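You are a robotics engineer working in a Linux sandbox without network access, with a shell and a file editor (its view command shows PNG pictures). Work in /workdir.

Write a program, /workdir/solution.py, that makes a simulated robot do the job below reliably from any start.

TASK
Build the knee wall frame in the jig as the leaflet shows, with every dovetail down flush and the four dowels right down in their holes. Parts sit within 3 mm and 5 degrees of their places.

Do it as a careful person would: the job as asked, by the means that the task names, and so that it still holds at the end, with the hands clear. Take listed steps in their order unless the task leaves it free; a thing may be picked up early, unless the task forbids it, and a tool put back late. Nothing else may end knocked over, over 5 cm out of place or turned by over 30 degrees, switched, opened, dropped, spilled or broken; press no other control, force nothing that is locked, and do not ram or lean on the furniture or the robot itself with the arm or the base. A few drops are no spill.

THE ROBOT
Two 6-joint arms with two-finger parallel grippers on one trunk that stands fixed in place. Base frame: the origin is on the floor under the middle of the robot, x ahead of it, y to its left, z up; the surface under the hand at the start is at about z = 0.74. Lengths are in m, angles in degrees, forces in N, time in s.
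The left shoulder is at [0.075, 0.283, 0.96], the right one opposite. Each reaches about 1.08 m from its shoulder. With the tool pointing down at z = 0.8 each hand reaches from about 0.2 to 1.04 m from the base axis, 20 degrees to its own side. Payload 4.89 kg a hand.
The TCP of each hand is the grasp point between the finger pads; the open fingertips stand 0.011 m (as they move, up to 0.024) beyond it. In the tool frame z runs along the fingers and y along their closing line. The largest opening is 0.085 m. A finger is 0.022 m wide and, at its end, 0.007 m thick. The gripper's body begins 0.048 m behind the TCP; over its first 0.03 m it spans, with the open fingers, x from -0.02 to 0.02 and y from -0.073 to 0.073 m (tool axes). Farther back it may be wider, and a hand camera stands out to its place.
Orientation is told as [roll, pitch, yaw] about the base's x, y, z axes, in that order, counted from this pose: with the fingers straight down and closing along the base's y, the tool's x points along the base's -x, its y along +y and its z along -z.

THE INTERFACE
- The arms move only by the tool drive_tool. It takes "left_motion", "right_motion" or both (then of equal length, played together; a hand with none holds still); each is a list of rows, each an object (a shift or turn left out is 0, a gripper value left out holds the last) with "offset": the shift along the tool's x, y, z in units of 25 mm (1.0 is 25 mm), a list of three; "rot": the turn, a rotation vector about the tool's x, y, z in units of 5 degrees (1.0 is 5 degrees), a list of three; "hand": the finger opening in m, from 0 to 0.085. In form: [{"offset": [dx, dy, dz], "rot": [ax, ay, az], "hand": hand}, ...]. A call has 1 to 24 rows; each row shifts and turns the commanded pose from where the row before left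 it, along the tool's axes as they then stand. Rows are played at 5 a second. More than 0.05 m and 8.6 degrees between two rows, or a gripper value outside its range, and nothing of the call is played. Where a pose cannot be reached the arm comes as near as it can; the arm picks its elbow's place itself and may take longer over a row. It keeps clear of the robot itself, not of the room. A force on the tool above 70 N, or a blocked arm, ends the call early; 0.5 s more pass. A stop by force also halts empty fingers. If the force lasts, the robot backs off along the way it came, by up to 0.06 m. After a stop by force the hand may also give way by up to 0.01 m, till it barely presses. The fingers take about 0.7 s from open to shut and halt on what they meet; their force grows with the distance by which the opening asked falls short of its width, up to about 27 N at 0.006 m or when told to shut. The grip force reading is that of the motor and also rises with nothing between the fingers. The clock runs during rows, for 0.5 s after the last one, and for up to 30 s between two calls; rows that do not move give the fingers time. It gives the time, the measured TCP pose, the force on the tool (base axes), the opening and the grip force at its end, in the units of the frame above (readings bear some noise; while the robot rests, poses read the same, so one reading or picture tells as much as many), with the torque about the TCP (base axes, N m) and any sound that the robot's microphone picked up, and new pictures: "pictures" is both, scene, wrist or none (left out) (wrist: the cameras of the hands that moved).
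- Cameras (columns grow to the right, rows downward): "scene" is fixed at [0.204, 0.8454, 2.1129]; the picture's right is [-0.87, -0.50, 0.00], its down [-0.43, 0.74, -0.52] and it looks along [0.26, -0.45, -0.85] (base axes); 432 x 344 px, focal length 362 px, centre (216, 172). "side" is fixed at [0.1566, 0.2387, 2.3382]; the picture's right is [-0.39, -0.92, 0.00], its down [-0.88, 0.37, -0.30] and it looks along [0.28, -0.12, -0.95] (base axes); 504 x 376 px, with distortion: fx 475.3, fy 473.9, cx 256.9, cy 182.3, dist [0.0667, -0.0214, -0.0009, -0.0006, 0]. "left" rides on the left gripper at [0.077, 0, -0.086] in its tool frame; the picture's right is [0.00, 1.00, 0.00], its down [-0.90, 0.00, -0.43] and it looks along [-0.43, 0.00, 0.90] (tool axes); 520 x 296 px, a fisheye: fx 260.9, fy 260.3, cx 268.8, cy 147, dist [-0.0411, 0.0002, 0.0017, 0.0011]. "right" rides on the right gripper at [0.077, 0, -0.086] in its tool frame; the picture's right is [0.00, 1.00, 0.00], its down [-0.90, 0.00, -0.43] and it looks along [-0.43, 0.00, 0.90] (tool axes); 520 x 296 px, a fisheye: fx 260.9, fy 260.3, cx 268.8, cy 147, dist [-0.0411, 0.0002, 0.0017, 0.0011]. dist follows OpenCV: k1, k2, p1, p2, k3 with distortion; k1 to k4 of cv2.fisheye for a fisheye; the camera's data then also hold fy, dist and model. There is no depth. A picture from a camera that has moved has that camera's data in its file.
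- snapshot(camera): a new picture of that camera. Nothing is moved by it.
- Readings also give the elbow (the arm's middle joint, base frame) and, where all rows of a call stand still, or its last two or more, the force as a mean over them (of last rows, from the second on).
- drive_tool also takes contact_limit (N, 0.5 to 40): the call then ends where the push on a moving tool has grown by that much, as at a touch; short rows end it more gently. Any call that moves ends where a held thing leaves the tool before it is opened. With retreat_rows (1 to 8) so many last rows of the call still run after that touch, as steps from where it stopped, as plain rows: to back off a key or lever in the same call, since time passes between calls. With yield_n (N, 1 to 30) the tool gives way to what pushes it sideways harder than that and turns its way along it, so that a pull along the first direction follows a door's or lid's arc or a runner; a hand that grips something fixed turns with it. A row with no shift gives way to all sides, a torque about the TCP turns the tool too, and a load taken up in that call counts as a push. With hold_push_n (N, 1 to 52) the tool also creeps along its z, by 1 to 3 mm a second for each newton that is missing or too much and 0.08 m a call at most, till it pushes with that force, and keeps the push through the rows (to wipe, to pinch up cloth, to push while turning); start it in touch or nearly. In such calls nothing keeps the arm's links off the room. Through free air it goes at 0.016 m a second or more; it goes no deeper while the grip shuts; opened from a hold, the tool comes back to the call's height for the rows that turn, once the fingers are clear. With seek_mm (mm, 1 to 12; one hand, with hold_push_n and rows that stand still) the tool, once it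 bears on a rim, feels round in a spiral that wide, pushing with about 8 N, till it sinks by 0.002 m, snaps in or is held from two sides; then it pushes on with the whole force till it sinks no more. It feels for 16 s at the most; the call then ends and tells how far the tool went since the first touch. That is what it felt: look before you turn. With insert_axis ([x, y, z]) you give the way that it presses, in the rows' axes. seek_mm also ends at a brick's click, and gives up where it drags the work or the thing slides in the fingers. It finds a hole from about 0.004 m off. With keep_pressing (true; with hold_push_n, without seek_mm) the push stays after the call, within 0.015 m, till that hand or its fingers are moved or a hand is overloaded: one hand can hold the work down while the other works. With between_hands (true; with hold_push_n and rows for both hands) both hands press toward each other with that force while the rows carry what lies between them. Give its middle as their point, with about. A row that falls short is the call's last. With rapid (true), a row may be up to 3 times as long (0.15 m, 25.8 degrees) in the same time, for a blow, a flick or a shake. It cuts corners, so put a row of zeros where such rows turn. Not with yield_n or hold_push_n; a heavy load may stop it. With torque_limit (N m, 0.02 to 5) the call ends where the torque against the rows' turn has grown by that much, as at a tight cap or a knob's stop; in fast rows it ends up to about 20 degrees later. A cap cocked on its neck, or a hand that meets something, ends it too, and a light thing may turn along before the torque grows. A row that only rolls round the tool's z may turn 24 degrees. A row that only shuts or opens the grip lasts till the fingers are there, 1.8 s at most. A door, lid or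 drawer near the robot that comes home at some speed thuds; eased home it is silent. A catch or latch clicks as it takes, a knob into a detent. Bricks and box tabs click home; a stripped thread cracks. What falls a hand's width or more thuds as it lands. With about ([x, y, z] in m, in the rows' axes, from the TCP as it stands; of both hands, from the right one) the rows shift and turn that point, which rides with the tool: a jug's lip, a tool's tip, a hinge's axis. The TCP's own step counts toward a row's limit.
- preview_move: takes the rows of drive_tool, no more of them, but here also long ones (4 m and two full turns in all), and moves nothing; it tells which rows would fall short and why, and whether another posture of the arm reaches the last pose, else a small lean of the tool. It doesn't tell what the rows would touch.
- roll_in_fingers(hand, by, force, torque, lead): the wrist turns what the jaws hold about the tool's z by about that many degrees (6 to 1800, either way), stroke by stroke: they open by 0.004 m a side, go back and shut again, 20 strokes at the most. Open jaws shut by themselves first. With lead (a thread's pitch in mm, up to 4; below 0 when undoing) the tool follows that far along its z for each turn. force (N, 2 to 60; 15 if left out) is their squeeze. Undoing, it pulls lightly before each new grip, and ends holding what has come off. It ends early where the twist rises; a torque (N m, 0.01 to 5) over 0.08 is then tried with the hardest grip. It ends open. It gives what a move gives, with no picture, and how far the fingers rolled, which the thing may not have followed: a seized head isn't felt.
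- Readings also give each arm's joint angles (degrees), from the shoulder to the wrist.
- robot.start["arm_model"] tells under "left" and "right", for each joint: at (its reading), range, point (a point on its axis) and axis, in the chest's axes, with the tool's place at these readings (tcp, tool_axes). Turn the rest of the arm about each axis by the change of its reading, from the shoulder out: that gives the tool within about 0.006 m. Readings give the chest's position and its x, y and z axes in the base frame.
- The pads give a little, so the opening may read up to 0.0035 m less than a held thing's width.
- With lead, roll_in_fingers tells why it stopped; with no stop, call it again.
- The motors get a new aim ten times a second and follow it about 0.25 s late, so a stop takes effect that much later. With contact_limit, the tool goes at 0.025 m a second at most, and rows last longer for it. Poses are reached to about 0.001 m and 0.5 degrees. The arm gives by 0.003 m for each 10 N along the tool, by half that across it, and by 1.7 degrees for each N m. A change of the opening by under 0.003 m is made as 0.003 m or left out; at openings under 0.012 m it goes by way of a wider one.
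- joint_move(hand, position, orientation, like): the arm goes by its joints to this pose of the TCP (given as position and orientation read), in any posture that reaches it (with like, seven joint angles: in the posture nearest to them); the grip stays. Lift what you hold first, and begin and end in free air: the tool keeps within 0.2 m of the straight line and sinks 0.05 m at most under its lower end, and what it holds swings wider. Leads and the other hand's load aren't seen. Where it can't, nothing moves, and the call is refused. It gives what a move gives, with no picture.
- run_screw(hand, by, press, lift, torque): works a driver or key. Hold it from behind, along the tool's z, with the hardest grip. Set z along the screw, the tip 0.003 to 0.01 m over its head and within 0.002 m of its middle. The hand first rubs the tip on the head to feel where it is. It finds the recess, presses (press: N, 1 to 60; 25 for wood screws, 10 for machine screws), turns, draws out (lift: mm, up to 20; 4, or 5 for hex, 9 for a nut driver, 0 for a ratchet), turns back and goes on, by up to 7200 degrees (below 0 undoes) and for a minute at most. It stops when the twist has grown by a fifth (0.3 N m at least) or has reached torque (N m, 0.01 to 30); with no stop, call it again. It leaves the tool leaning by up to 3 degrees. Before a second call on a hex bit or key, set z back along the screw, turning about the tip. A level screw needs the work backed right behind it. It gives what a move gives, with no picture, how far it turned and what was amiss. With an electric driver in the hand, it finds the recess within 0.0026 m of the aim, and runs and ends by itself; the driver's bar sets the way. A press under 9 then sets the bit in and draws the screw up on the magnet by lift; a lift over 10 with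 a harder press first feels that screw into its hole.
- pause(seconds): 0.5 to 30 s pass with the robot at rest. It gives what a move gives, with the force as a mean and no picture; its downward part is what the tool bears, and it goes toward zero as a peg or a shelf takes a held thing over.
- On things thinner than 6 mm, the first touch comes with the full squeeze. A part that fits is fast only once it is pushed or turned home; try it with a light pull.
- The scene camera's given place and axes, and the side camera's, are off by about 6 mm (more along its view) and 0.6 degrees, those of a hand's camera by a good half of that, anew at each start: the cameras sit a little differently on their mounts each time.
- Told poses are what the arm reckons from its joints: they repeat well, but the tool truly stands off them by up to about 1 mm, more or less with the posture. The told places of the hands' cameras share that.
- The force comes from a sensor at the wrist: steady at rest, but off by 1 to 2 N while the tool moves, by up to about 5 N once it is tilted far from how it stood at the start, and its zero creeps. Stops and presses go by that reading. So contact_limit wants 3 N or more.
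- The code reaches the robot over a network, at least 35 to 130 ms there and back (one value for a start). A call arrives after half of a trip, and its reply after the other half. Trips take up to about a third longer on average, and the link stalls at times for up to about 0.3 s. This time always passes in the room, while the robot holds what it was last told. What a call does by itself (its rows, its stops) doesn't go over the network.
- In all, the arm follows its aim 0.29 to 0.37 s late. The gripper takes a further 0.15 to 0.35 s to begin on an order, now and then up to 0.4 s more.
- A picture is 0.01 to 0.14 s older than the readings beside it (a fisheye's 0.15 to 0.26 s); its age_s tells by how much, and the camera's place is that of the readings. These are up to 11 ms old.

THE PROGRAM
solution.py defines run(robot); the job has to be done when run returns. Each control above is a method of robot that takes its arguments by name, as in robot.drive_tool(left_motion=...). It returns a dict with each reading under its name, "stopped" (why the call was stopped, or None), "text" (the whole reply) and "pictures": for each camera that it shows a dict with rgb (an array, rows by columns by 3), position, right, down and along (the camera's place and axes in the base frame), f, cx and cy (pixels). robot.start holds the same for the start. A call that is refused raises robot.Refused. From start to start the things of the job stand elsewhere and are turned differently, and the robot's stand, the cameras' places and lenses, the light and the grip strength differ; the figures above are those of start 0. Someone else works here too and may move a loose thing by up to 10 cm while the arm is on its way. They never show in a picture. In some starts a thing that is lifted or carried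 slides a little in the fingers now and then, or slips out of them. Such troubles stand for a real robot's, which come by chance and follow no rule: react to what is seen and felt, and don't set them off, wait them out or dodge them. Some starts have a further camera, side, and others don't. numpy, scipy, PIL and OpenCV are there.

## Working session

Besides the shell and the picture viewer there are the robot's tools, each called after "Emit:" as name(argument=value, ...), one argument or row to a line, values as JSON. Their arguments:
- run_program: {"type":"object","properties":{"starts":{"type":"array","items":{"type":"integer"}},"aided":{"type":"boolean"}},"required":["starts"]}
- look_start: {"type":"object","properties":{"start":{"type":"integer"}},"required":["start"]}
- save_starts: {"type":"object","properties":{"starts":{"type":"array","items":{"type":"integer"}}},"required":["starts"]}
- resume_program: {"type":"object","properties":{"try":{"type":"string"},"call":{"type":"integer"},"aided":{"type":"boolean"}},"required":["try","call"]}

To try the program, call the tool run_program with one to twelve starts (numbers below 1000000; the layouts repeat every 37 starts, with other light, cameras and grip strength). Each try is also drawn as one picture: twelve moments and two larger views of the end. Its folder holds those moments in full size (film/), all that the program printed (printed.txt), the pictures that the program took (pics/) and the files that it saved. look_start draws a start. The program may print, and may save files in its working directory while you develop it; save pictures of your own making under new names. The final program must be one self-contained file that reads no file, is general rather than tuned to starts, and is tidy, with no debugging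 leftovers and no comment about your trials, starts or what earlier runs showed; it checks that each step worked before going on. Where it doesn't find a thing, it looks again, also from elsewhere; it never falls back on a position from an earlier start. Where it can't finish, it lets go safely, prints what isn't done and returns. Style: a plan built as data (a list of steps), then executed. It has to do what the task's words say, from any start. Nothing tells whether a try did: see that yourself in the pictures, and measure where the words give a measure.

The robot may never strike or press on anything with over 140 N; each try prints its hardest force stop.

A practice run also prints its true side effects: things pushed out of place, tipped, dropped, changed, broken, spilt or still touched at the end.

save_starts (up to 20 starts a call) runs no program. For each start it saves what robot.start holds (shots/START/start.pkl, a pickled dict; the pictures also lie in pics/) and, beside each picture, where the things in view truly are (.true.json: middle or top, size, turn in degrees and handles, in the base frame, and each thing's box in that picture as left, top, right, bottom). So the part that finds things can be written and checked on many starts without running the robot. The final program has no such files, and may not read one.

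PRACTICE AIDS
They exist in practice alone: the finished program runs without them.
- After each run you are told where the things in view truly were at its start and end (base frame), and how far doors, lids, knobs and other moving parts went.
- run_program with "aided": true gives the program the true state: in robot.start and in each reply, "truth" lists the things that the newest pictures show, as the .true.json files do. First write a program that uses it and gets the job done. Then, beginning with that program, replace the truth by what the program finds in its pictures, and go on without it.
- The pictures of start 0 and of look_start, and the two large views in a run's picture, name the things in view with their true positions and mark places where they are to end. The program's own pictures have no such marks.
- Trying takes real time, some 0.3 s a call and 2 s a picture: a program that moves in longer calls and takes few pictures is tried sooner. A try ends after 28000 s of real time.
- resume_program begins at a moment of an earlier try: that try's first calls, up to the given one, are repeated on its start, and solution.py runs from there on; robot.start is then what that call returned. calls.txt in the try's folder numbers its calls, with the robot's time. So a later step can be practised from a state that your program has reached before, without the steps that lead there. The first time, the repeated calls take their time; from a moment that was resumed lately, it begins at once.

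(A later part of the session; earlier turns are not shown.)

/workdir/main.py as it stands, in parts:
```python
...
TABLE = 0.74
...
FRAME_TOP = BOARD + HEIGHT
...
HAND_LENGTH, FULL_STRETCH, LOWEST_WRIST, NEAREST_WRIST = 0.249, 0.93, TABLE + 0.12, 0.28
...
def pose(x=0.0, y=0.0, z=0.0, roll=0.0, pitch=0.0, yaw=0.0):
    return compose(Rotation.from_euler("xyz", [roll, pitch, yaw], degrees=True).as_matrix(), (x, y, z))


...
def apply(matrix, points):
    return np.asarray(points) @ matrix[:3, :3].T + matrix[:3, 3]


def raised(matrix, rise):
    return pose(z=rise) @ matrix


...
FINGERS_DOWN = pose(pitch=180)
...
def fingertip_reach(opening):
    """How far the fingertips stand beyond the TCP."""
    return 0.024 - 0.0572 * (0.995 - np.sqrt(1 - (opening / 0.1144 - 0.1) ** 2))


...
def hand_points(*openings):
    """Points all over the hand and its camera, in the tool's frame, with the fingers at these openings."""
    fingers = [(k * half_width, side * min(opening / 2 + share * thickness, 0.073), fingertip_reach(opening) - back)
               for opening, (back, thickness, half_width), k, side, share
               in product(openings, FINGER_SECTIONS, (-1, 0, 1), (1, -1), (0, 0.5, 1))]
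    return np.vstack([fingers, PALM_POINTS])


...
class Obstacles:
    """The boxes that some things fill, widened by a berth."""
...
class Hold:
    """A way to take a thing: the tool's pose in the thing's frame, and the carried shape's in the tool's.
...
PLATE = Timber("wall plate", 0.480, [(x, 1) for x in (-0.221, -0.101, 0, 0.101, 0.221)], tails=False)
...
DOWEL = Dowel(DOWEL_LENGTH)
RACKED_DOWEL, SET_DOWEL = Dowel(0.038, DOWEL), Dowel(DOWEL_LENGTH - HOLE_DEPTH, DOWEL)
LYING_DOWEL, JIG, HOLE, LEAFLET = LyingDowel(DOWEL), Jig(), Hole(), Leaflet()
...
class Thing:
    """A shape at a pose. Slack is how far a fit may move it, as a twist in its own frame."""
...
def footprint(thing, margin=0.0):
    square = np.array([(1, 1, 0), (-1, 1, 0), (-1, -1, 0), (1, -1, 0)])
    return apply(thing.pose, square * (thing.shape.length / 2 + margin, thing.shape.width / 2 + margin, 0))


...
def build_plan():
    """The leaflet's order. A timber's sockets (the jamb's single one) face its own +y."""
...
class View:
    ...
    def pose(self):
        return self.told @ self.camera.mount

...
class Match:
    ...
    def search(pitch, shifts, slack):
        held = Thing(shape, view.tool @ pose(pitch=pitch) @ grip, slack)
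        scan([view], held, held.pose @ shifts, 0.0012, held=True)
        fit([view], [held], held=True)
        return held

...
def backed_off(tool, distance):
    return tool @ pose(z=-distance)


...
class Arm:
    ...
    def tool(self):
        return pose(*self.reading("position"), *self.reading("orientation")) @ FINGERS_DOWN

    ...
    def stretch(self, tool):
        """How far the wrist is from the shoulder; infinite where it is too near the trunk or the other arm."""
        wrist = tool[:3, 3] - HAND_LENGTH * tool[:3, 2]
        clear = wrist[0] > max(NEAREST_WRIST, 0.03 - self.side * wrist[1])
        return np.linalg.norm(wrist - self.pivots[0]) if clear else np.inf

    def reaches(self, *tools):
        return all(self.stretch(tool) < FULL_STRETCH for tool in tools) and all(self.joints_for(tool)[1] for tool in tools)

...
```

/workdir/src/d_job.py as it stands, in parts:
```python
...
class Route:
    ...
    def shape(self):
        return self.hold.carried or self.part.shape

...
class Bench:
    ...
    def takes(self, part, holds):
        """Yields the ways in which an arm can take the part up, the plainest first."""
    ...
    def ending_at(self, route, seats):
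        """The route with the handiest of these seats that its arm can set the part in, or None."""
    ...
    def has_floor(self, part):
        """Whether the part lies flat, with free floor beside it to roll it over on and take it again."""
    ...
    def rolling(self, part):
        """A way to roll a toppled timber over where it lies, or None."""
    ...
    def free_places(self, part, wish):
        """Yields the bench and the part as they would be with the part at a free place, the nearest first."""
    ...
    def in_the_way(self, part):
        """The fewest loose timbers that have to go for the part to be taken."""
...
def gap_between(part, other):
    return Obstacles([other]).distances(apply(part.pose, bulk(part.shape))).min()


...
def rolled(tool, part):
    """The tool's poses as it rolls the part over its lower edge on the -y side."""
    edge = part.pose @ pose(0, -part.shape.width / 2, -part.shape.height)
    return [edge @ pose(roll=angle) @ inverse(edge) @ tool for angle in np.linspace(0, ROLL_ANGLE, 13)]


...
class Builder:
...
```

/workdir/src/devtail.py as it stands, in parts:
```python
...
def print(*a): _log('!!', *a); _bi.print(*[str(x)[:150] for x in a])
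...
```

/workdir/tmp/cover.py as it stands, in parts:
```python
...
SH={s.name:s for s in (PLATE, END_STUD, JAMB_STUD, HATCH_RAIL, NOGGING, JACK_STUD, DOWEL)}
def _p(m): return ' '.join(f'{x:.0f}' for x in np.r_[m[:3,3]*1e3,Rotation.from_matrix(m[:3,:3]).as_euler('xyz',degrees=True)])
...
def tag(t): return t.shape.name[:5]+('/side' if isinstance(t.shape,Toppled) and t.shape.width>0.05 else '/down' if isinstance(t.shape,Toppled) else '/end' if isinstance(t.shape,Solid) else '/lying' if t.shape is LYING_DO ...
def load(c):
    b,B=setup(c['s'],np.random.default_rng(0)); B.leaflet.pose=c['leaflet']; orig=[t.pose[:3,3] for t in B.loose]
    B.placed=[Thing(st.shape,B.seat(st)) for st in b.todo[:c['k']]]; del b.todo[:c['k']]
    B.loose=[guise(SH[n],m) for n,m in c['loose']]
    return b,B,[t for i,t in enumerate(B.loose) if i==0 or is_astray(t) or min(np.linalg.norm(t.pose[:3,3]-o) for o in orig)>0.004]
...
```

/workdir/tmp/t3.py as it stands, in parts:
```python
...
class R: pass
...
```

View /workdir/tmp/m.png

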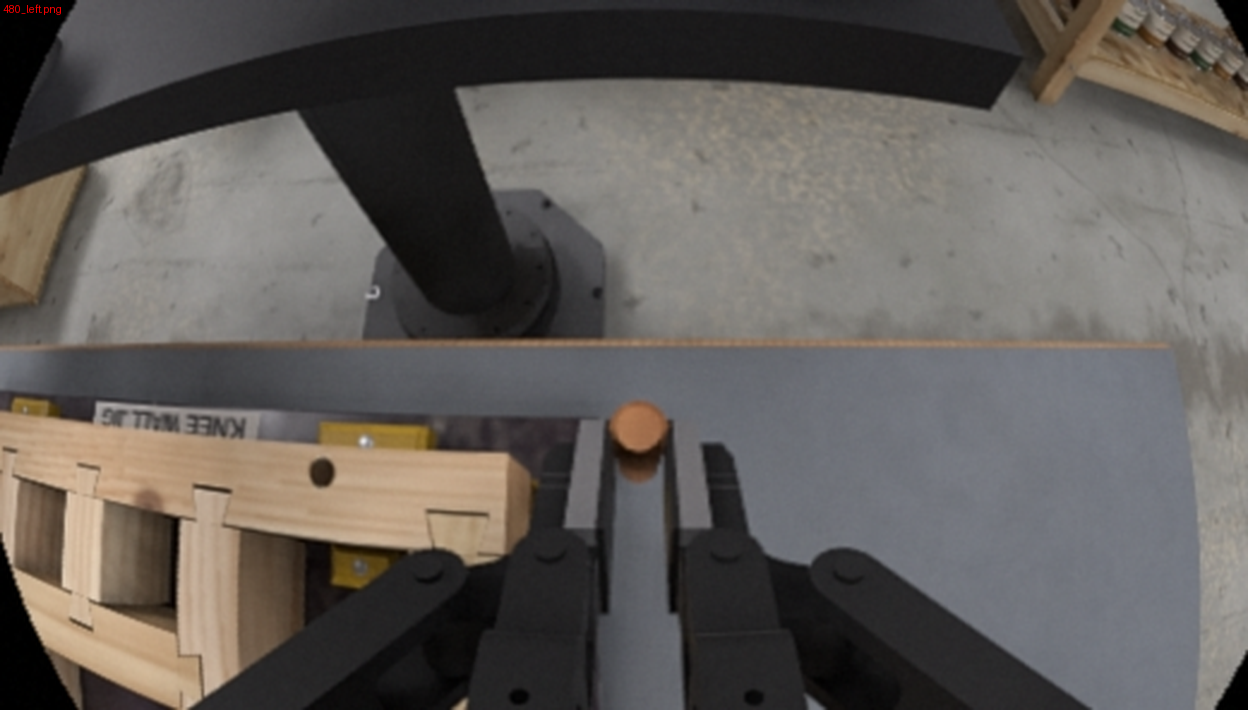

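```bash
cd /workdir/tmp; cat > dd.py <<'E'
import re,glob,numpy as np
from scipy.spatial.transform import Rotation as Ro
def P(a,b):
    m=np.eye(4); m[:3,3]=[float(x) for x in a.split()]; m[:3,:3]=Ro.from_euler('xyz',[float(x) for x in b.split()],degrees=True).as_matrix(); return m
FD=P('0 0 0','0 180 0'); out=[]
for f in sorted(glob.glob('/workdir/runs/0[12]*/log.txt')):
    L=open(f).read().split('\n')
    for i,l in enumerate(L):
        m=re.match(r'   held Dowel moved \[(.*?)\] sup \[(.*?)\].* tool \[(.*?)\]\[(.*?)\]',l)
        if not m: continue
        last=None
        for k in L[i+1:i+12]:
            if k.startswith('!!') or k.startswith('=='): break
            t=re.match(r'#\d+ \w t\d+ n\d+ \[(.*?)\] \[(.*?)\].*contact_limit',k)
            if t: last=t
            elif last: break
        if last:
            z=(P(last[1],last[2])@FD@P(m[3],m[4]))[2,3]-840; out.append(z)
            mv=[float(x) for x in m[1].split()]
            if abs(z)>4 or np.abs(mv).max()>5 or abs(float(m[4].split()[1]))>31: print(f.split('/')[-2],i,round(z,1),m[1],'|',m[2],'|',m[3],m[4])
print(len(out),np.percentile(out,[1,10,50,90,99]))
E
python3 dd.py
cat > fromlog.py <<'E'
# bench from a run's log: RUN [line]
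import re
_argv=sys.argv if 'sys' in globals() else __import__('sys').argv
import sys; sys.argv=['x','none']; exec(open('/workdir/tmp/cover.py').read()); sys.argv=_argv
def PP(a,b): return pose(*[float(x)/1e3 for x in a.split()],*[float(x) for x in b.split()])
def things(s):
    out=[]
    for n,g,a,b in re.findall(r'([a-z ]{5})(/\w+)?\[(.*?)\]\[(.*?)\]\[',s):
        sh=[v for k,v in SH.items() if k[:5]==n][0]
        sh={'':RACKED_DOWEL if sh is DOWEL else sh,'/lying':LYING_DOWEL}.get(g) or sh.guises[1 if g=='/side' else 2]
        out.append(Thing(sh,PP(a,b)))
    return out
def bench_of(run):
    t=open(f'/workdir/runs/{run}/log.txt').read(); r=R(); r.start=pickle.load(open(f'/workdir/runs/{run}/rec.pkl','rb'))[0]
    b=Builder(r,build_plan()); B=b.bench
    B.jig=Thing(JIG,PP(*re.findall(r'calib \[(.*?)\]\[(.*?)\]',t)[-1])); B.loose=things(re.search(r'   stock (.*)',t)[1])
    B.leaflet=Thing(LEAFLET,B.jig.pose@pose(0.30,0.22,TABLE-FRAME_TOP))
    covered=np.vstack([apply(B.jig.pose,JIG.points),apply(B.leaflet.pose,2*LEAFLET.slope)[None]]+[footprint(p) for p in B.loose]); B.bounds=covered[:,:2].min(axis=0),covered[:,:2].max(axis=0)
    return b,B
E
cat > z1.py <<'E'
import sys
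exec(open('/workdir/tmp/fromlog.py').read())
b,B=bench_of('022_start129')
p=B.loose[0]; p.shape,p.pose=PLATE.on_side,PP('662.7 483.2 778.0','0 0 -5.3'); j=B.loose[2]; j.pose=PP('579 549 803','0 0 -4')
print(B.bounds,'takes',len(list(islice(B.takes(p,p.shape.holds),12))),'floor',B.has_floor(p),'gap',gap_between(p,j))
print('in way',[tag(t) for t in B.in_the_way(p)])
for t in list(islice(B.takes(p,p.shape.holds),12)): print(t.arm.name,round(t.cost),_p(t.hold.tool))
n=0
for be,m in B.free_places(p,p.pose):
    n+=1; r=be.rolling(m); tk=list(islice(B.takes(p,p.shape.holds),12))
    print(_p(m.pose),bool(r),sum(bool(B.ending_at(t,[m.pose])) for t in tk))
    if n>25: break
print('jamb takes',len(list(islice(B.takes(j,j.shape.holds),12))),'places',len(list(islice(B.free_places(j,j.pose),100))))
E
python3 z1.py
```

```text
018_start13 785 0.1 -0.2 -0.5 -1.3 -0.4 0.5 -0.0 | 0.70 0.88 | -11.2 -0.5 16.3 179.6 -45.5 -180.0
018_start14 665 -1.8 0.2 -0.3 -0.6 0.0 -0.4 -0.0 | 0.96 0.99 | 12.2 0.3 16.0 -180.0 -44.6 0.0
018_start14 777 -1.8 0.1 0.1 -1.2 0.5 -0.0 0.0 | 0.79 0.99 | 12.2 -0.1 16.2 -179.5 -45.0 0.0
018_start22 585 -3.4 -0.2 -1.0 -6.7 0.5 0.3 -0.0 | 0.92 0.99 | 7.4 1.0 19.8 -179.5 -45.8 -0.0
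018_start24 1246 0.6 -0.2 1.0 -1.0 -0.0 0.6 -0.0 | 0.70 0.94 | -11.3 1.0 14.2 180.0 -35.6 -180.0
018_start6 1004 -1.2 0.1 -1.2 -0.7 -0.4 -0.4 -0.0 | 0.53 0.83 | 11.5 1.2 17.9 179.6 -54.6 -0.0
020_start110 689 0.2 0.0 1.1 0.2 -0.0 -0.0 0.0 | 0.65 0.50 | -12.9 1.1 17.1 180.0 -54.8 180.0
021_start116 477 -0.6 -0.4 1.8 -0.3 -0.1 0.1 -0.0 | 0.86 0.99 | 5.0 1.8 8.3 179.9 39.8 -180.0
022_start132 570 17.9 4.7 0.4 -21.9 -0.0 -10.9 -0.0 | 0.99 0.94 | 0.2 -0.4 34.9 180.0 -34.4 -0.0
191 [-1.81876722  0.04016126  0.71738355  1.31349289  2.3335746 ]
(array([ 0.38546835, -0.44917285]), array([1.1189    , 0.80376902])) takes 0 floor False gap 0.0038642454035806746
in way ['jamb ']
625 263 790 0 0 -75 False 0
575 263 790 0 0 75 False 0
675 239 790 0 0 -105 False 0
675 239 790 0 0 -90 False 0
650 239 790 0 0 90 False 0
650 239 790 0 0 -105 False 0
650 239 790 0 0 -90 False 0
700 239 790 0 0 -90 False 0
625 239 790 0 0 75 False 0
625 239 790 0 0 90 False 0
625 239 790 0 0 -90 False 0
625 239 790 0 0 -75 False 0
600 239 790 0 0 90 False 0
600 239 790 0 0 105 False 0
600 239 790 0 0 -90 False 0
575 239 790 0 0 90 False 0
575 239 790 0 0 105 True 0
550 239 790 0 0 90 True 0
675 214 790 0 0 -90 False 0
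650 214 790 0 0 0 True 0
650 214 790 0 0 90 False 0
650 214 790 0 0 -105 False 0
650 214 790 0 0 -90 False 0
700 214 790 0 0 -90 False 0
625 214 790 0 0 75 False 0
625 214 790 0 0 90 False 0
jamb takes 12 places 0
```

```bash
cd /workdir/tmp; ls -t *.py | head -40; ls -la *.pkl; grep -l 'drops_' *.py; cat ../src/harness.py; grep -h -B1 -A0 '^#.*held thing left' ../runs/0[12]*/log.txt | grep 'held thing' | cut -c1-75 | head -70
```

```text
z1.py
fromlog.py
dd.py
cover.py
t3.py
cx.py
pol.py
main_cov.py
ik.py
cw.py
drops.py
ok.py
y8b.py
s3.py
y7.py
s2.py
s1.py
h3.py
h2.py
h1.py
hs.py
y9.py
y10.py
y8.py
dv.py
y5.py
y6.py
w3.py
y4.py
e1.py
y3.py
w2.py
y2.py
solid.py
y1.py
w1.py
v6.py
v5.py
v4.py
v3.py
-rw-r--r-- 1 agent agent 20323450 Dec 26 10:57 C.pkl
-rw-r--r-- 1 agent agent     2762 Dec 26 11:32 cal10.pkl
-rw-r--r-- 1 agent agent     2762 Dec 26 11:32 cal14.pkl
-rw-r--r-- 1 agent agent     2762 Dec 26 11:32 cal16.pkl
-rw-r--r-- 1 agent agent     2762 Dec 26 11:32 cal17.pkl
-rw-r--r-- 1 agent agent     2762 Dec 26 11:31 cal24.pkl
-rw-r--r-- 1 agent agent     2762 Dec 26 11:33 cal29.pkl
-rw-r--r-- 1 agent agent     2762 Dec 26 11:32 cal3.pkl
-rw-r--r-- 1 agent agent     2762 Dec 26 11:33 cal33.pkl
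-rw-r--r-- 1 agent agent     2762 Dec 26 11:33 cal34.pkl
-rw-r--r-- 1 agent agent     2762 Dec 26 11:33 cal36.pkl
-rw-r--r-- 1 agent agent     2762 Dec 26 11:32 cal4.pkl
-rw-r--r-- 1 agent agent     2762 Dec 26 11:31 cal6.pkl
-rw-r--r-- 1 agent agent   664458 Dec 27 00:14 drops_0.pkl
-rw-r--r-- 1 agent agent   629472 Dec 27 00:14 drops_1.pkl
cover.py
cw.py
cx.py
drops.py

# ---- dev harness: forced drops
_H = dict(rows=None, n=0)
_rng = None
_drive0 = Arm._drive
def _drive(s, rows, **o):
    if _H['rows'] is not None and not o and 'offset' in rows[0]:
        if _H['rows'] < len(rows):
            k = _H['rows']; _H['rows'] = None; rows = [dict(r) for r in rows[:k + 4]]
            spin = _rng.normal(size=3) * (0.4, 0.3, 0.0)
            for r in rows[max(k - 1, 0):k + 2]:
                v = np.add(r['rot'], spin); r['rot'] = (v * min(1, 1.7 / (np.linalg.norm(v) + 1e-9))).tolist()
            rows[max(k - 1, 0)]['hand'] = min(s.reading('finger_gap') + 0.02, 0.085)
            _drive0(s, rows); _drive0(s, [{'hand': 0}, {}, {}]); _log('   FORCED DROP'); return 'forced'
        _H['rows'] -= len(rows)
    return _drive0(s, rows, **o)
Arm._drive = _drive
_carry0 = Builder.carry
_dropped = Counter()
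def _carry(s):
    global _rng
    if _rng is None: _rng = np.random.default_rng(int(abs(s.bench.jig.pose[:2, 3].sum()) * 1e7) + SEED)
    st = s.todo[0]; r = s.carrying
    if _dropped[st] < REPEAT and s.is_bound_for(r, st) and not r.setbacks:
        _dropped[st] += 1
        if _rng.random() < CHANCE.get(st.shape, CHANCE.get(None, 0)):
            way = [r.held] + (s.bench.way_round(r, r.held[:3, 3]) if st.shape is DOWEL else [r.seat])
            d = np.linalg.norm(np.diff([m[:2, 3] for m in way], axis=0), axis=1).sum()
            _H['rows'] = int(_rng.integers(5, 10) if _rng.random() < 0.35 else _rng.integers(10, 12 + d / 0.03))
    try: return _carry0(s)
    finally: _H['rows'] = None
Builder.carry = _carry
def _attempt(s, step, old=Builder.attempt):
    ok = old(s, step)
    if not ok: _log('!! GAVE UP'); _bi.print('GAVE UP', step)
    return ok
Builder.attempt = _attempt
ATTEMPTS, SEARCHES, REPEAT = 5, 1, 1
def print(*a):
    _log('!!', *a)
    if 'forced' not in str(a[0]) and 'Not done' not in str(a[0]) and _H.get('last') != a[0]: _bi.print(*[str(x)[:110] for x in a])
    _H['last'] = a[0]
_sort0 = Builder.sort_out
def _sort(s, part):
    try: return _sort0(s, part)
    except Setback as e:
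        if 'no way' in str(e):
            _H['n'] += 1
            if _H['n'] > 1: s.searches = 9
        raise
Builder.sort_out = _sort
#86 r t193 n5 [512.5 -306.9 889.5] [0.6 -0.2 -1.7] F[-0.2 0.2 0.5] T[-0.03 
#251 l t547 n20 [757.6 236.5 887.8] [0.2 -0.3 -11.9] F[-0.4 0.8 -1.1] T[-0.
#184 r t412 n16 [672.3 -144.8 887.5] [-0.1 -9.7 76.2] F[1.1 0.2 0.4] T[-0.0
#339 r t739 n19 [743.2 6.5 920.8] [0.0 -0.5 0.0] F[1.4 -0.3 -0.7] T[0.04 0.
#68 r t168 n5 [653.5 -309.6 887.2] [-0.4 0.0 0.2] F[-0.5 0.1 -0.5] T[0.00 -
#106 r t240 n24 [566.0 -249.0 889.8] [-0.1 -0.4 -26.6] F[0.7 -1.4 0.1] T[0.
#340 l t745 n21 [699.4 257.4 888.4] [0.2 -0.4 32.9] F[-1.1 0.4 -0.4] T[-0.0
#454 r t982 n5 [846.6 -108.1 907.5] [-0.4 -0.2 0.0] F[0.0 -1.1 0.8] T[0.17 
#395 r t855 n5 [880.8 -95.6 868.9] [0.0 -2.4 5.8] F[0.4 -0.7 -0.5] T[0.08 0
#71 r t174 n4 [755.9 49.6 839.0] [0.1 0.0 90.1] F[0.8 -0.1 1.2] T[0.05 0.05
#210 l t466 n5 [761.6 520.2 887.9] [0.0 0.0 27.0] F[-0.2 0.7 0.0] T[-0.10 -
#259 l t574 n24 [776.4 537.3 802.4] [0.0 -0.1 -0.1] F[-0.2 1.2 5.8] T[0.06 
#126 l t261 n10 [567.7 248.5 889.0] [0.0 -0.4 -0.1] F[0.2 0.1 0.7] T[-0.01 
#170 r t347 n5 [533.5 -467.4 887.9] [0.1 0.0 -3.5] F[-0.6 0.4 -0.8] T[-0.07
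#450 l t954 n9 [829.7 72.3 924.6] [0.3 -9.9 -0.3] F[-0.3 -0.4 1.1] T[0.04 0
#494 l t1043 n4 [800.3 323.1 830.2] [0.0 0.3 -90.1] F[0.0 0.6 2.2] T[-0.08 
#70 l t156 n4 [806.4 100.3 838.5] [-0.1 0.0 -89.9] F[0.9 -0.3 3.6] T[0.04 0
!! Setback: the left arm was stopped: stopped in row 4 (left hand): the hel
#71 l t157 n2 [806.4 100.2 838.5] [-0.2 0.1 -89.9] F[0.8 -0.2 0.8] T[0.03 0
#301 l t644 n9 [648.4 415.2 869.5] [-0.2 -11.3 0.1] F[1.1 -0.9 -0.1] T[0.16
#278 l t632 n11 [682.8 145.2 886.8] [0.1 0.0 -2.6] F[0.2 1.2 -0.5] T[-0.17 
#541 l t1244 n19 [560.4 274.1 888.9] [0.3 0.2 37.4] F[1.0 2.0 0.8] T[-0.31 
#625 r t1425 n5 [922.0 -339.6 924.1] [0.2 -9.8 -0.4] F[0.3 0.1 -0.3] T[-0.0
#273 r t574 n5 [374.0 -527.3 856.6] [-0.3 0.0 49.6] F[-0.3 0.6 -1.0] T[-0.0
#307 r t692 n16 [692.6 -339.9 920.8] [0.1 -0.3 -0.1] F[0.2 -0.1 0.6] T[0.03
#241 r t507 n5 [633.5 -578.4 888.5] [0.3 0.0 23.2] F[0.0 0.7 0.8] T[-0.11 0
#304 l t638 n5 [749.2 465.0 888.0] [-0.4 -0.1 67.0] F[0.1 0.3 -0.7] T[-0.05
#87 l t198 n13 [532.1 232.1 887.5] [0.0 -0.4 22.2] F[-0.4 0.9 0.2] T[-0.13 
#232 l t500 n21 [500.9 281.8 888.4] [0.4 0.2 -57.2] F[0.5 0.9 1.1] T[-0.13 
#67 l t155 n5 [661.7 397.8 887.1] [0.1 -0.1 -3.2] F[0.1 -0.5 0.2] T[0.05 0.
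#240 r t524 n14 [620.0 -92.7 887.5] [0.0 -0.1 -71.5] F[-0.3 0.2 -0.2] T[-0.
#399 l t875 n19 [810.8 277.3 888.1] [0.1 0.1 -14.7] F[0.8 -1.0 -0.3] T[0.16
#503 r t1122 n21 [476.6 -64.2 887.8] [0.0 -0.3 -23.1] F[-1.1 0.3 -0.2] T[-0
#603 r t1343 n16 [762.4 -190.4 922.9] [0.1 -10.4 0.0] F[-0.2 0.3 0.1] T[-0.
#168 l t370 n11 [686.2 223.4 888.3] [-0.1 0.0 -4.8] F[1.4 0.7 -0.1] T[-0.10
#178 r t388 n16 [670.9 -231.5 887.3] [0.1 -0.2 -51.2] F[0.3 0.1 -0.1] T[0.0
#295 l t638 n22 [501.8 457.0 888.2] [0.2 -0.2 45.9] F[-0.6 0.8 -1.0] T[-0.1
#381 r t839 n5 [577.2 -542.5 888.4] [-0.2 0.0 -10.9] F[0.8 -0.4 -0.4] T[0.0
#293 l t621 n5 [800.0 670.2 888.4] [0.1 -0.5 88.5] F[0.0 0.1 -0.7] T[0.01 -
#241 l t531 n21 [477.1 378.9 889.8] [0.4 -0.2 -66.3] F[-0.8 -0.2 -0.1] T[0.
#398 l t892 n5 [764.9 -11.5 891.1] [-0.3 -0.1 0.3] F[-0.1 0.1 -1.1] T[0.01 
#492 l t1100 n5 [773.9 -199.7 797.0] [-0.1 35.0 -149.8] F[-1.4 0.7 0.6] T[-
#121 l t264 n5 [529.7 465.3 889.6] [-0.1 -0.4 4.8] F[-0.3 0.2 -1.0] T[-0.03
#126 l t290 n5 [605.0 433.3 889.1] [-0.1 -0.3 0.4] F[0.5 -0.3 0.1] T[0.03 0
#294 r t634 n16 [483.5 -291.3 922.3] [-0.1 -10.1 0.1] F[-0.2 0.2 0.0] T[0.0
#201 l t442 n17 [707.0 264.2 887.1] [0.6 0.3 -46.1] F[0.3 0.6 0.0] T[-0.08 
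#304 r t652 n5 [508.1 -592.6 888.6] [-0.3 0.1 18.5] F[-0.3 0.7 -0.2] T[-0.0
#69 r t163 n14 [720.7 -128.8 888.7] [-0.2 0.5 66.2] F[-0.5 -0.3 0.2] T[0.03
#240 l t519 n22 [523.6 399.3 887.5] [0.4 0.1 32.4] F[-0.5 1.0 0.0] T[-0.15 
#241 l t527 n22 [640.1 338.2 889.0] [0.1 0.2 -45.1] F[0.0 0.7 -0.2] T[-0.09
#67 l t148 n5 [658.3 461.9 888.0] [0.1 -0.2 -5.3] F[0.4 0.5 -0.3] T[-0.08 0
#181 r t394 n5 [979.3 -331.8 889.7] [0.2 -20.1 68.8] F[-0.8 -1.6 -2.0] T[0.
#372 l t800 n14 [873.5 118.1 924.0] [-0.4 -20.2 -8.9] F[-0.2 0.3 0.0] T[-0.
```

```bash
cd /workdir/tmp; cat cw.py; cat drops.py | head -90; python3 cw.py 0:98 0:99 0:224 0:486 1:38 1:39 1:264 1:291 1:293 2>&1 | tail -3
```

```text
import sys; A=sys.argv[1:]; sys.argv[1:]=['none']; exec(open('/workdir/tmp/cover.py').read())
def draw(B,hot=(),extra=()):
    im=np.full((330,520,3),235,np.uint8); J=B.jig.pose[:2,3]
    def px(p): p=np.atleast_2d(p)[:,:2]-J; return np.c_[260-p[:,1]*360,200-p[:,0]*360].astype(np.int32)
    def hull(t,c,f=-1):
        for m,h in sorted(t.shape.boxes,key=lambda b:b[0][2,3]+b[1][2])[:99 if t.shape is not LEAFLET else 1]:
            p=apply(t.pose@m,np.array(list(product((1,-1),repeat=3)))*h); H=cv2.convexHull(px(p)); cv2.fillConvexPoly(im,H,c); cv2.polylines(im,[H],True,(0,0,0))
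    hull(B.leaflet,(255,255,255)); hull(B.jig,(150,150,170))
    for t in B.placed+B.loose: hull(t,(255,60,60) if t in hot else (220,190,130))
    for t in extra: hull(t,(60,200,60))
    cv2.rectangle(im,*map(tuple,px(np.array(B.bounds))),(0,0,255)); return im
if __name__=='x' and A[0]!='none':
  ims=[]
  for a in A:
    f,i=a.split(':'); c=pickle.load(open(f'/workdir/tmp/drops_{f}.pkl','rb'))[int(i)]; b,B,hot=load(c); part=hot[0]; t0=time.time()
    takes=list(islice(B.takes(part,part.shape.holds),12)); grp=B.in_the_way(part); fp=list(islice(B.free_places(part,part.pose),3000))
    print(a,[tag(t) for t in hot],'takes',len(takes),'group',[tag(t) for t in grp],'free',len(fp),'rollable',sum(bool(x.rolling(m)) for x,m in fp[:60]),[len(list(islice(B.free_places(g,g.pose),300))) for g in grp],round(time.time()-t0))
    im=draw(B,hot); cv2.putText(im,a,(5,15),0,0.5,(0,0,0)); ims.append(im)
  while len(ims)%3: ims.append(ims[0]*0)
  cv2.imwrite('/workdir/tmp/m.png',np.vstack([np.hstack(ims[i:i+3]) for i in range(0,len(ims),3)])[...,::-1])
# own drop model: resting poses of dropped parts -> tmp/drops_SEED.pkl
__name__='x'; exec(open('/workdir/tmp/t3.py').read())
import mujoco
def q(m): x,y,z,w=Rotation.from_matrix(m[:3,:3]).as_quat(); return f'{w} {x} {y} {z}'
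def v(a): return ' '.join(map(str,a))
def gb(m,half): return f'<geom type="box" pos="{v(m[:3,3])}" quat="{q(m)}" size="{v(half)}"/>'
def geoms(sh,M=np.eye(4)):
    if sh.kind is DOWEL:
        m=M@pose(z=-0.0325); return f'<geom type="cylinder" pos="{v(m[:3,3])}" quat="{q(m)}" size="0.006 0.0325" condim="6" friction="0.6 0.002 0.00008"/>'
    s=gb(M@pose(z=-HEIGHT/2),(sh.body/2-0.0002,WIDTH/2,HEIGHT/2))
    if sh.tails: s+=''.join(gb(M@pose(k*(sh.body/2+TAIL/2),0,-0.019),(TAIL/2,0.011,0.019)) for k in (1,-1))
    return s
def drop(B,part,sh,M,vel,spin):
    J=B.jig.pose; x=f'<mujoco><option timestep="0.001" cone="elliptic"/><default><geom density="480" friction="0.6" solref="0.005 0.6"/></default><worldbody>'
    x+=gb(pose(J[0,3]-0.265+0.6,0,TABLE-0.05),(0.6,1.1,0.05))+'<geom type="plane" size="3 3 1"/>'
    for t in (B.jig,B.leaflet): x+=''.join(gb(t.pose@m,h) for m,h in t.shape.boxes)
    for t in B.placed: x+=geoms(t.shape,t.pose)
    others=[t for t in B.loose if t is not part]; free=[t for t in others if t.shape.kind is not DOWEL]
    for t in others:
        if t not in free: x+=geoms(t.shape,t.pose)
    for s_,m in [(sh,M)]+[(t.shape,t.pose) for t in free]: x+=f'<body pos="{v(m[:3,3])}" quat="{q(m)}"><freejoint/>{geoms(s_)}</body>'
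    m=mujoco.MjModel.from_xml_string(x+'</worldbody></mujoco>'); d=mujoco.MjData(m); d.qvel[:3]=vel; d.qvel[3:6]=spin
    mujoco.mj_step(m,d,4000 if sh is DOWEL else 1500)
    out=[compose(Rotation.from_quat(np.roll(p[3:],-1)).as_matrix(),p[:3]) for p in d.qpos.reshape(-1,7)]
    return out[0],dict(zip(free,out[1:]))
seed=int(sys.argv[1]); rng=np.random.default_rng(seed); cases=[]
for s in range(seed%2,37,2):
    b,B=setup(s,rng,(rng.uniform(0.29,0.31),0.22)); k=0
    while b.todo:
        st=b.todo[0]; ro=b.choose(st,[p for p in B.loose if p.shape.kind is st.shape])
        start=ro.grasp@ro.hold.grip; a=raised(start,B.lift(ro,start)); e=raised(ro.seat,B.lift(ro,ro.seat))
        way=[a]+(B.way_round(ro,start[:3,3]) if st.shape is DOWEL else [])+[e]
        for _ in range(int(sys.argv[2])):
            u=rng.random(); spin=rng.normal(size=3)*(0.3,1.5,0.2)
            if u<0.28: M=raised(start,rng.uniform(0.5,1)*(a[2,3]-start[2,3])); vel=(0,0,0.03)
            elif u>0.93: M=raised(ro.seat,rng.uniform(0.05,e[2,3]-ro.seat[2,3])); vel=(0,0,0)
            else:
                L=np.array([np.linalg.norm((p-r)[:3,3])+1e-6 for p,r in zip(way,way[1:])]); i=rng.choice(len(L),p=L/L.sum()); f=rng.random()
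                turn=wrap(heading(way[i+1])-heading(way[i])); T=max(L[i]/0.15,abs(turn)/37.5,0.2)
                M=pose(*(way[i][:3,3]*(1-f)+way[i+1][:3,3]*f),yaw=heading(way[i])+f*turn); vel=(way[i+1]-way[i])[:3,3]/T; spin[2]+=np.radians(turn)/T
            R_,rest=drop(B,ro.part,st.shape,M,vel,spin)
            cases.append(dict(s=s,k=k,u=u,leaflet=B.leaflet.pose,at=M,loose=[(st.shape.name,R_)]+[(t.shape.name,rest.get(t,t.pose)) for t in B.loose if t is not ro.part]))
        B.loose.remove(ro.part); B.placed.append(Thing(st.shape,B.seat(st))); b.todo.pop(0); k+=1
pickle.dump(cases,open(f'/workdir/tmp/drops_{seed}.pkl','wb')); print(len(cases))
1:264 ['jamb /side'] takes 12 group [] free 20 rollable 0 [] 21
1:291 ['wall /side'] takes 12 group [] free 146 rollable 0 [] 20
1:293 ['end s/side'] takes 12 group [] free 313 rollable 0 [] 22
```

View /workdir/tmp/m.png

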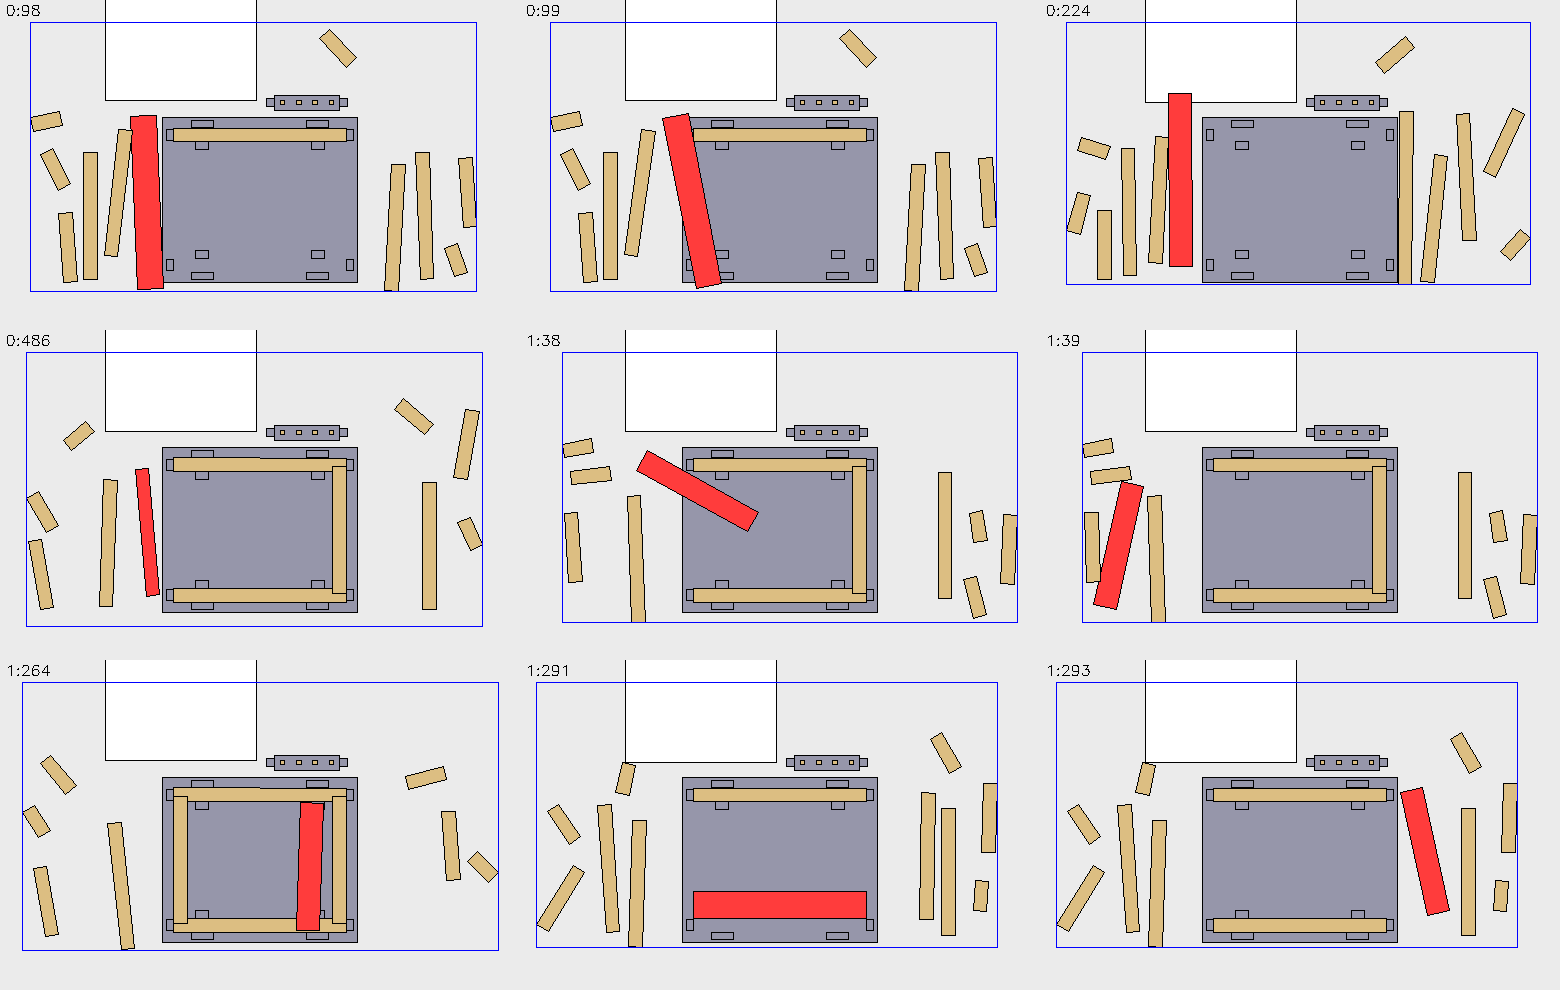

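```bash
cd /workdir/tmp; cat > z2.py <<'E'
import sys; A=sys.argv[1:]; sys.argv[1:]=['none']; exec(open('/workdir/tmp/cover.py').read())
def why(self,part,holds):
    obstacles = Obstacles(self.things(without=part), 0.008); res=Counter()
    for route in self.takes(part, holds):
        tools = rolled(route.grasp, part)[::4]
        tools += [backed_off(tools[-1], 0.07), raised(backed_off(tools[-1], 0.07), 0.1)]
        points = hand_points(part.shape.width)
        room=all(obstacles.room(tool, points) > 0.0005 for tool in tools)
        if not room: res['room']+=1
        elif not all(route.arm.stretch(t)<FULL_STRETCH for t in tools): res['stretch']+=1
        elif not route.arm.reaches(*tools): res['ik']+=1
        else: res['ok %.0f'%abs(route.hold.tool[0,3]*1e3)]+=1
    return res
for a in A:
    f,i=a.split(':'); c=pickle.load(open(f'/workdir/tmp/drops_{f}.pkl','rb'))[int(i)]; b,B,hot=load(c); part=hot[0]; t0=time.time()
    part.shape=part.shape.kind.on_side; sh=part.shape
    holds=[Hold(0,pose(x*side,0,fingertip_reach(sh.width)-0.011,yaw=flip)@FINGERS_DOWN,sh.width+0.008,sh.width,0.001) for x in (0.024,0.06,0.14,0.19) if x<sh.body/2-0.015 for side in (1,-1) for flip in (0,180)]
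    fp=list(islice(B.free_places(part,part.pose),3000)); tot=Counter(); n=0
    for x,m in fp[::max(1,len(fp)//50)]:
        r=why(x,m,holds); tot+=r; n+=any(k.startswith('ok') for k in r)
    print(a,len(fp),n,dict(tot),round(time.time()-t0),flush=True)
E
(python3 z2.py 0:98 0:224 0:486 1:38 > o0.txt &) ; python3 z2.py 1:39 1:264 1:291 1:293; sleep 15; cat o0.txt
```

```text
1:39 161 0 {'room': 968, 'ik': 136, 'stretch': 102} 41
1:264 20 13 {'ok 140': 13, 'room': 346, 'ik': 13, 'stretch': 18, 'ok 60': 3} 36
1:291 146 1 {'ik': 866, 'stretch': 222, 'room': 1064, 'ok 190': 2} 68
1:293 313 0 {'room': 954, 'ik': 125, 'stretch': 70} 38
0:98 118 2 {'ok 190': 4, 'ok 140': 2, 'room': 894, 'stretch': 250, 'ik': 632} 55
0:224 73 12 {'room': 484, 'ik': 958, 'stretch': 566, 'ok 140': 20, 'ok 60': 8, 'ok 24': 4, 'ok 190': 20} 57
0:486 168 3 {'room': 993, 'stretch': 75, 'ik': 95, 'ok 140': 6} 40
1:38 161 1 {'ik': 154, 'room': 970, 'ok 60': 2, 'stretch': 81} 44
```

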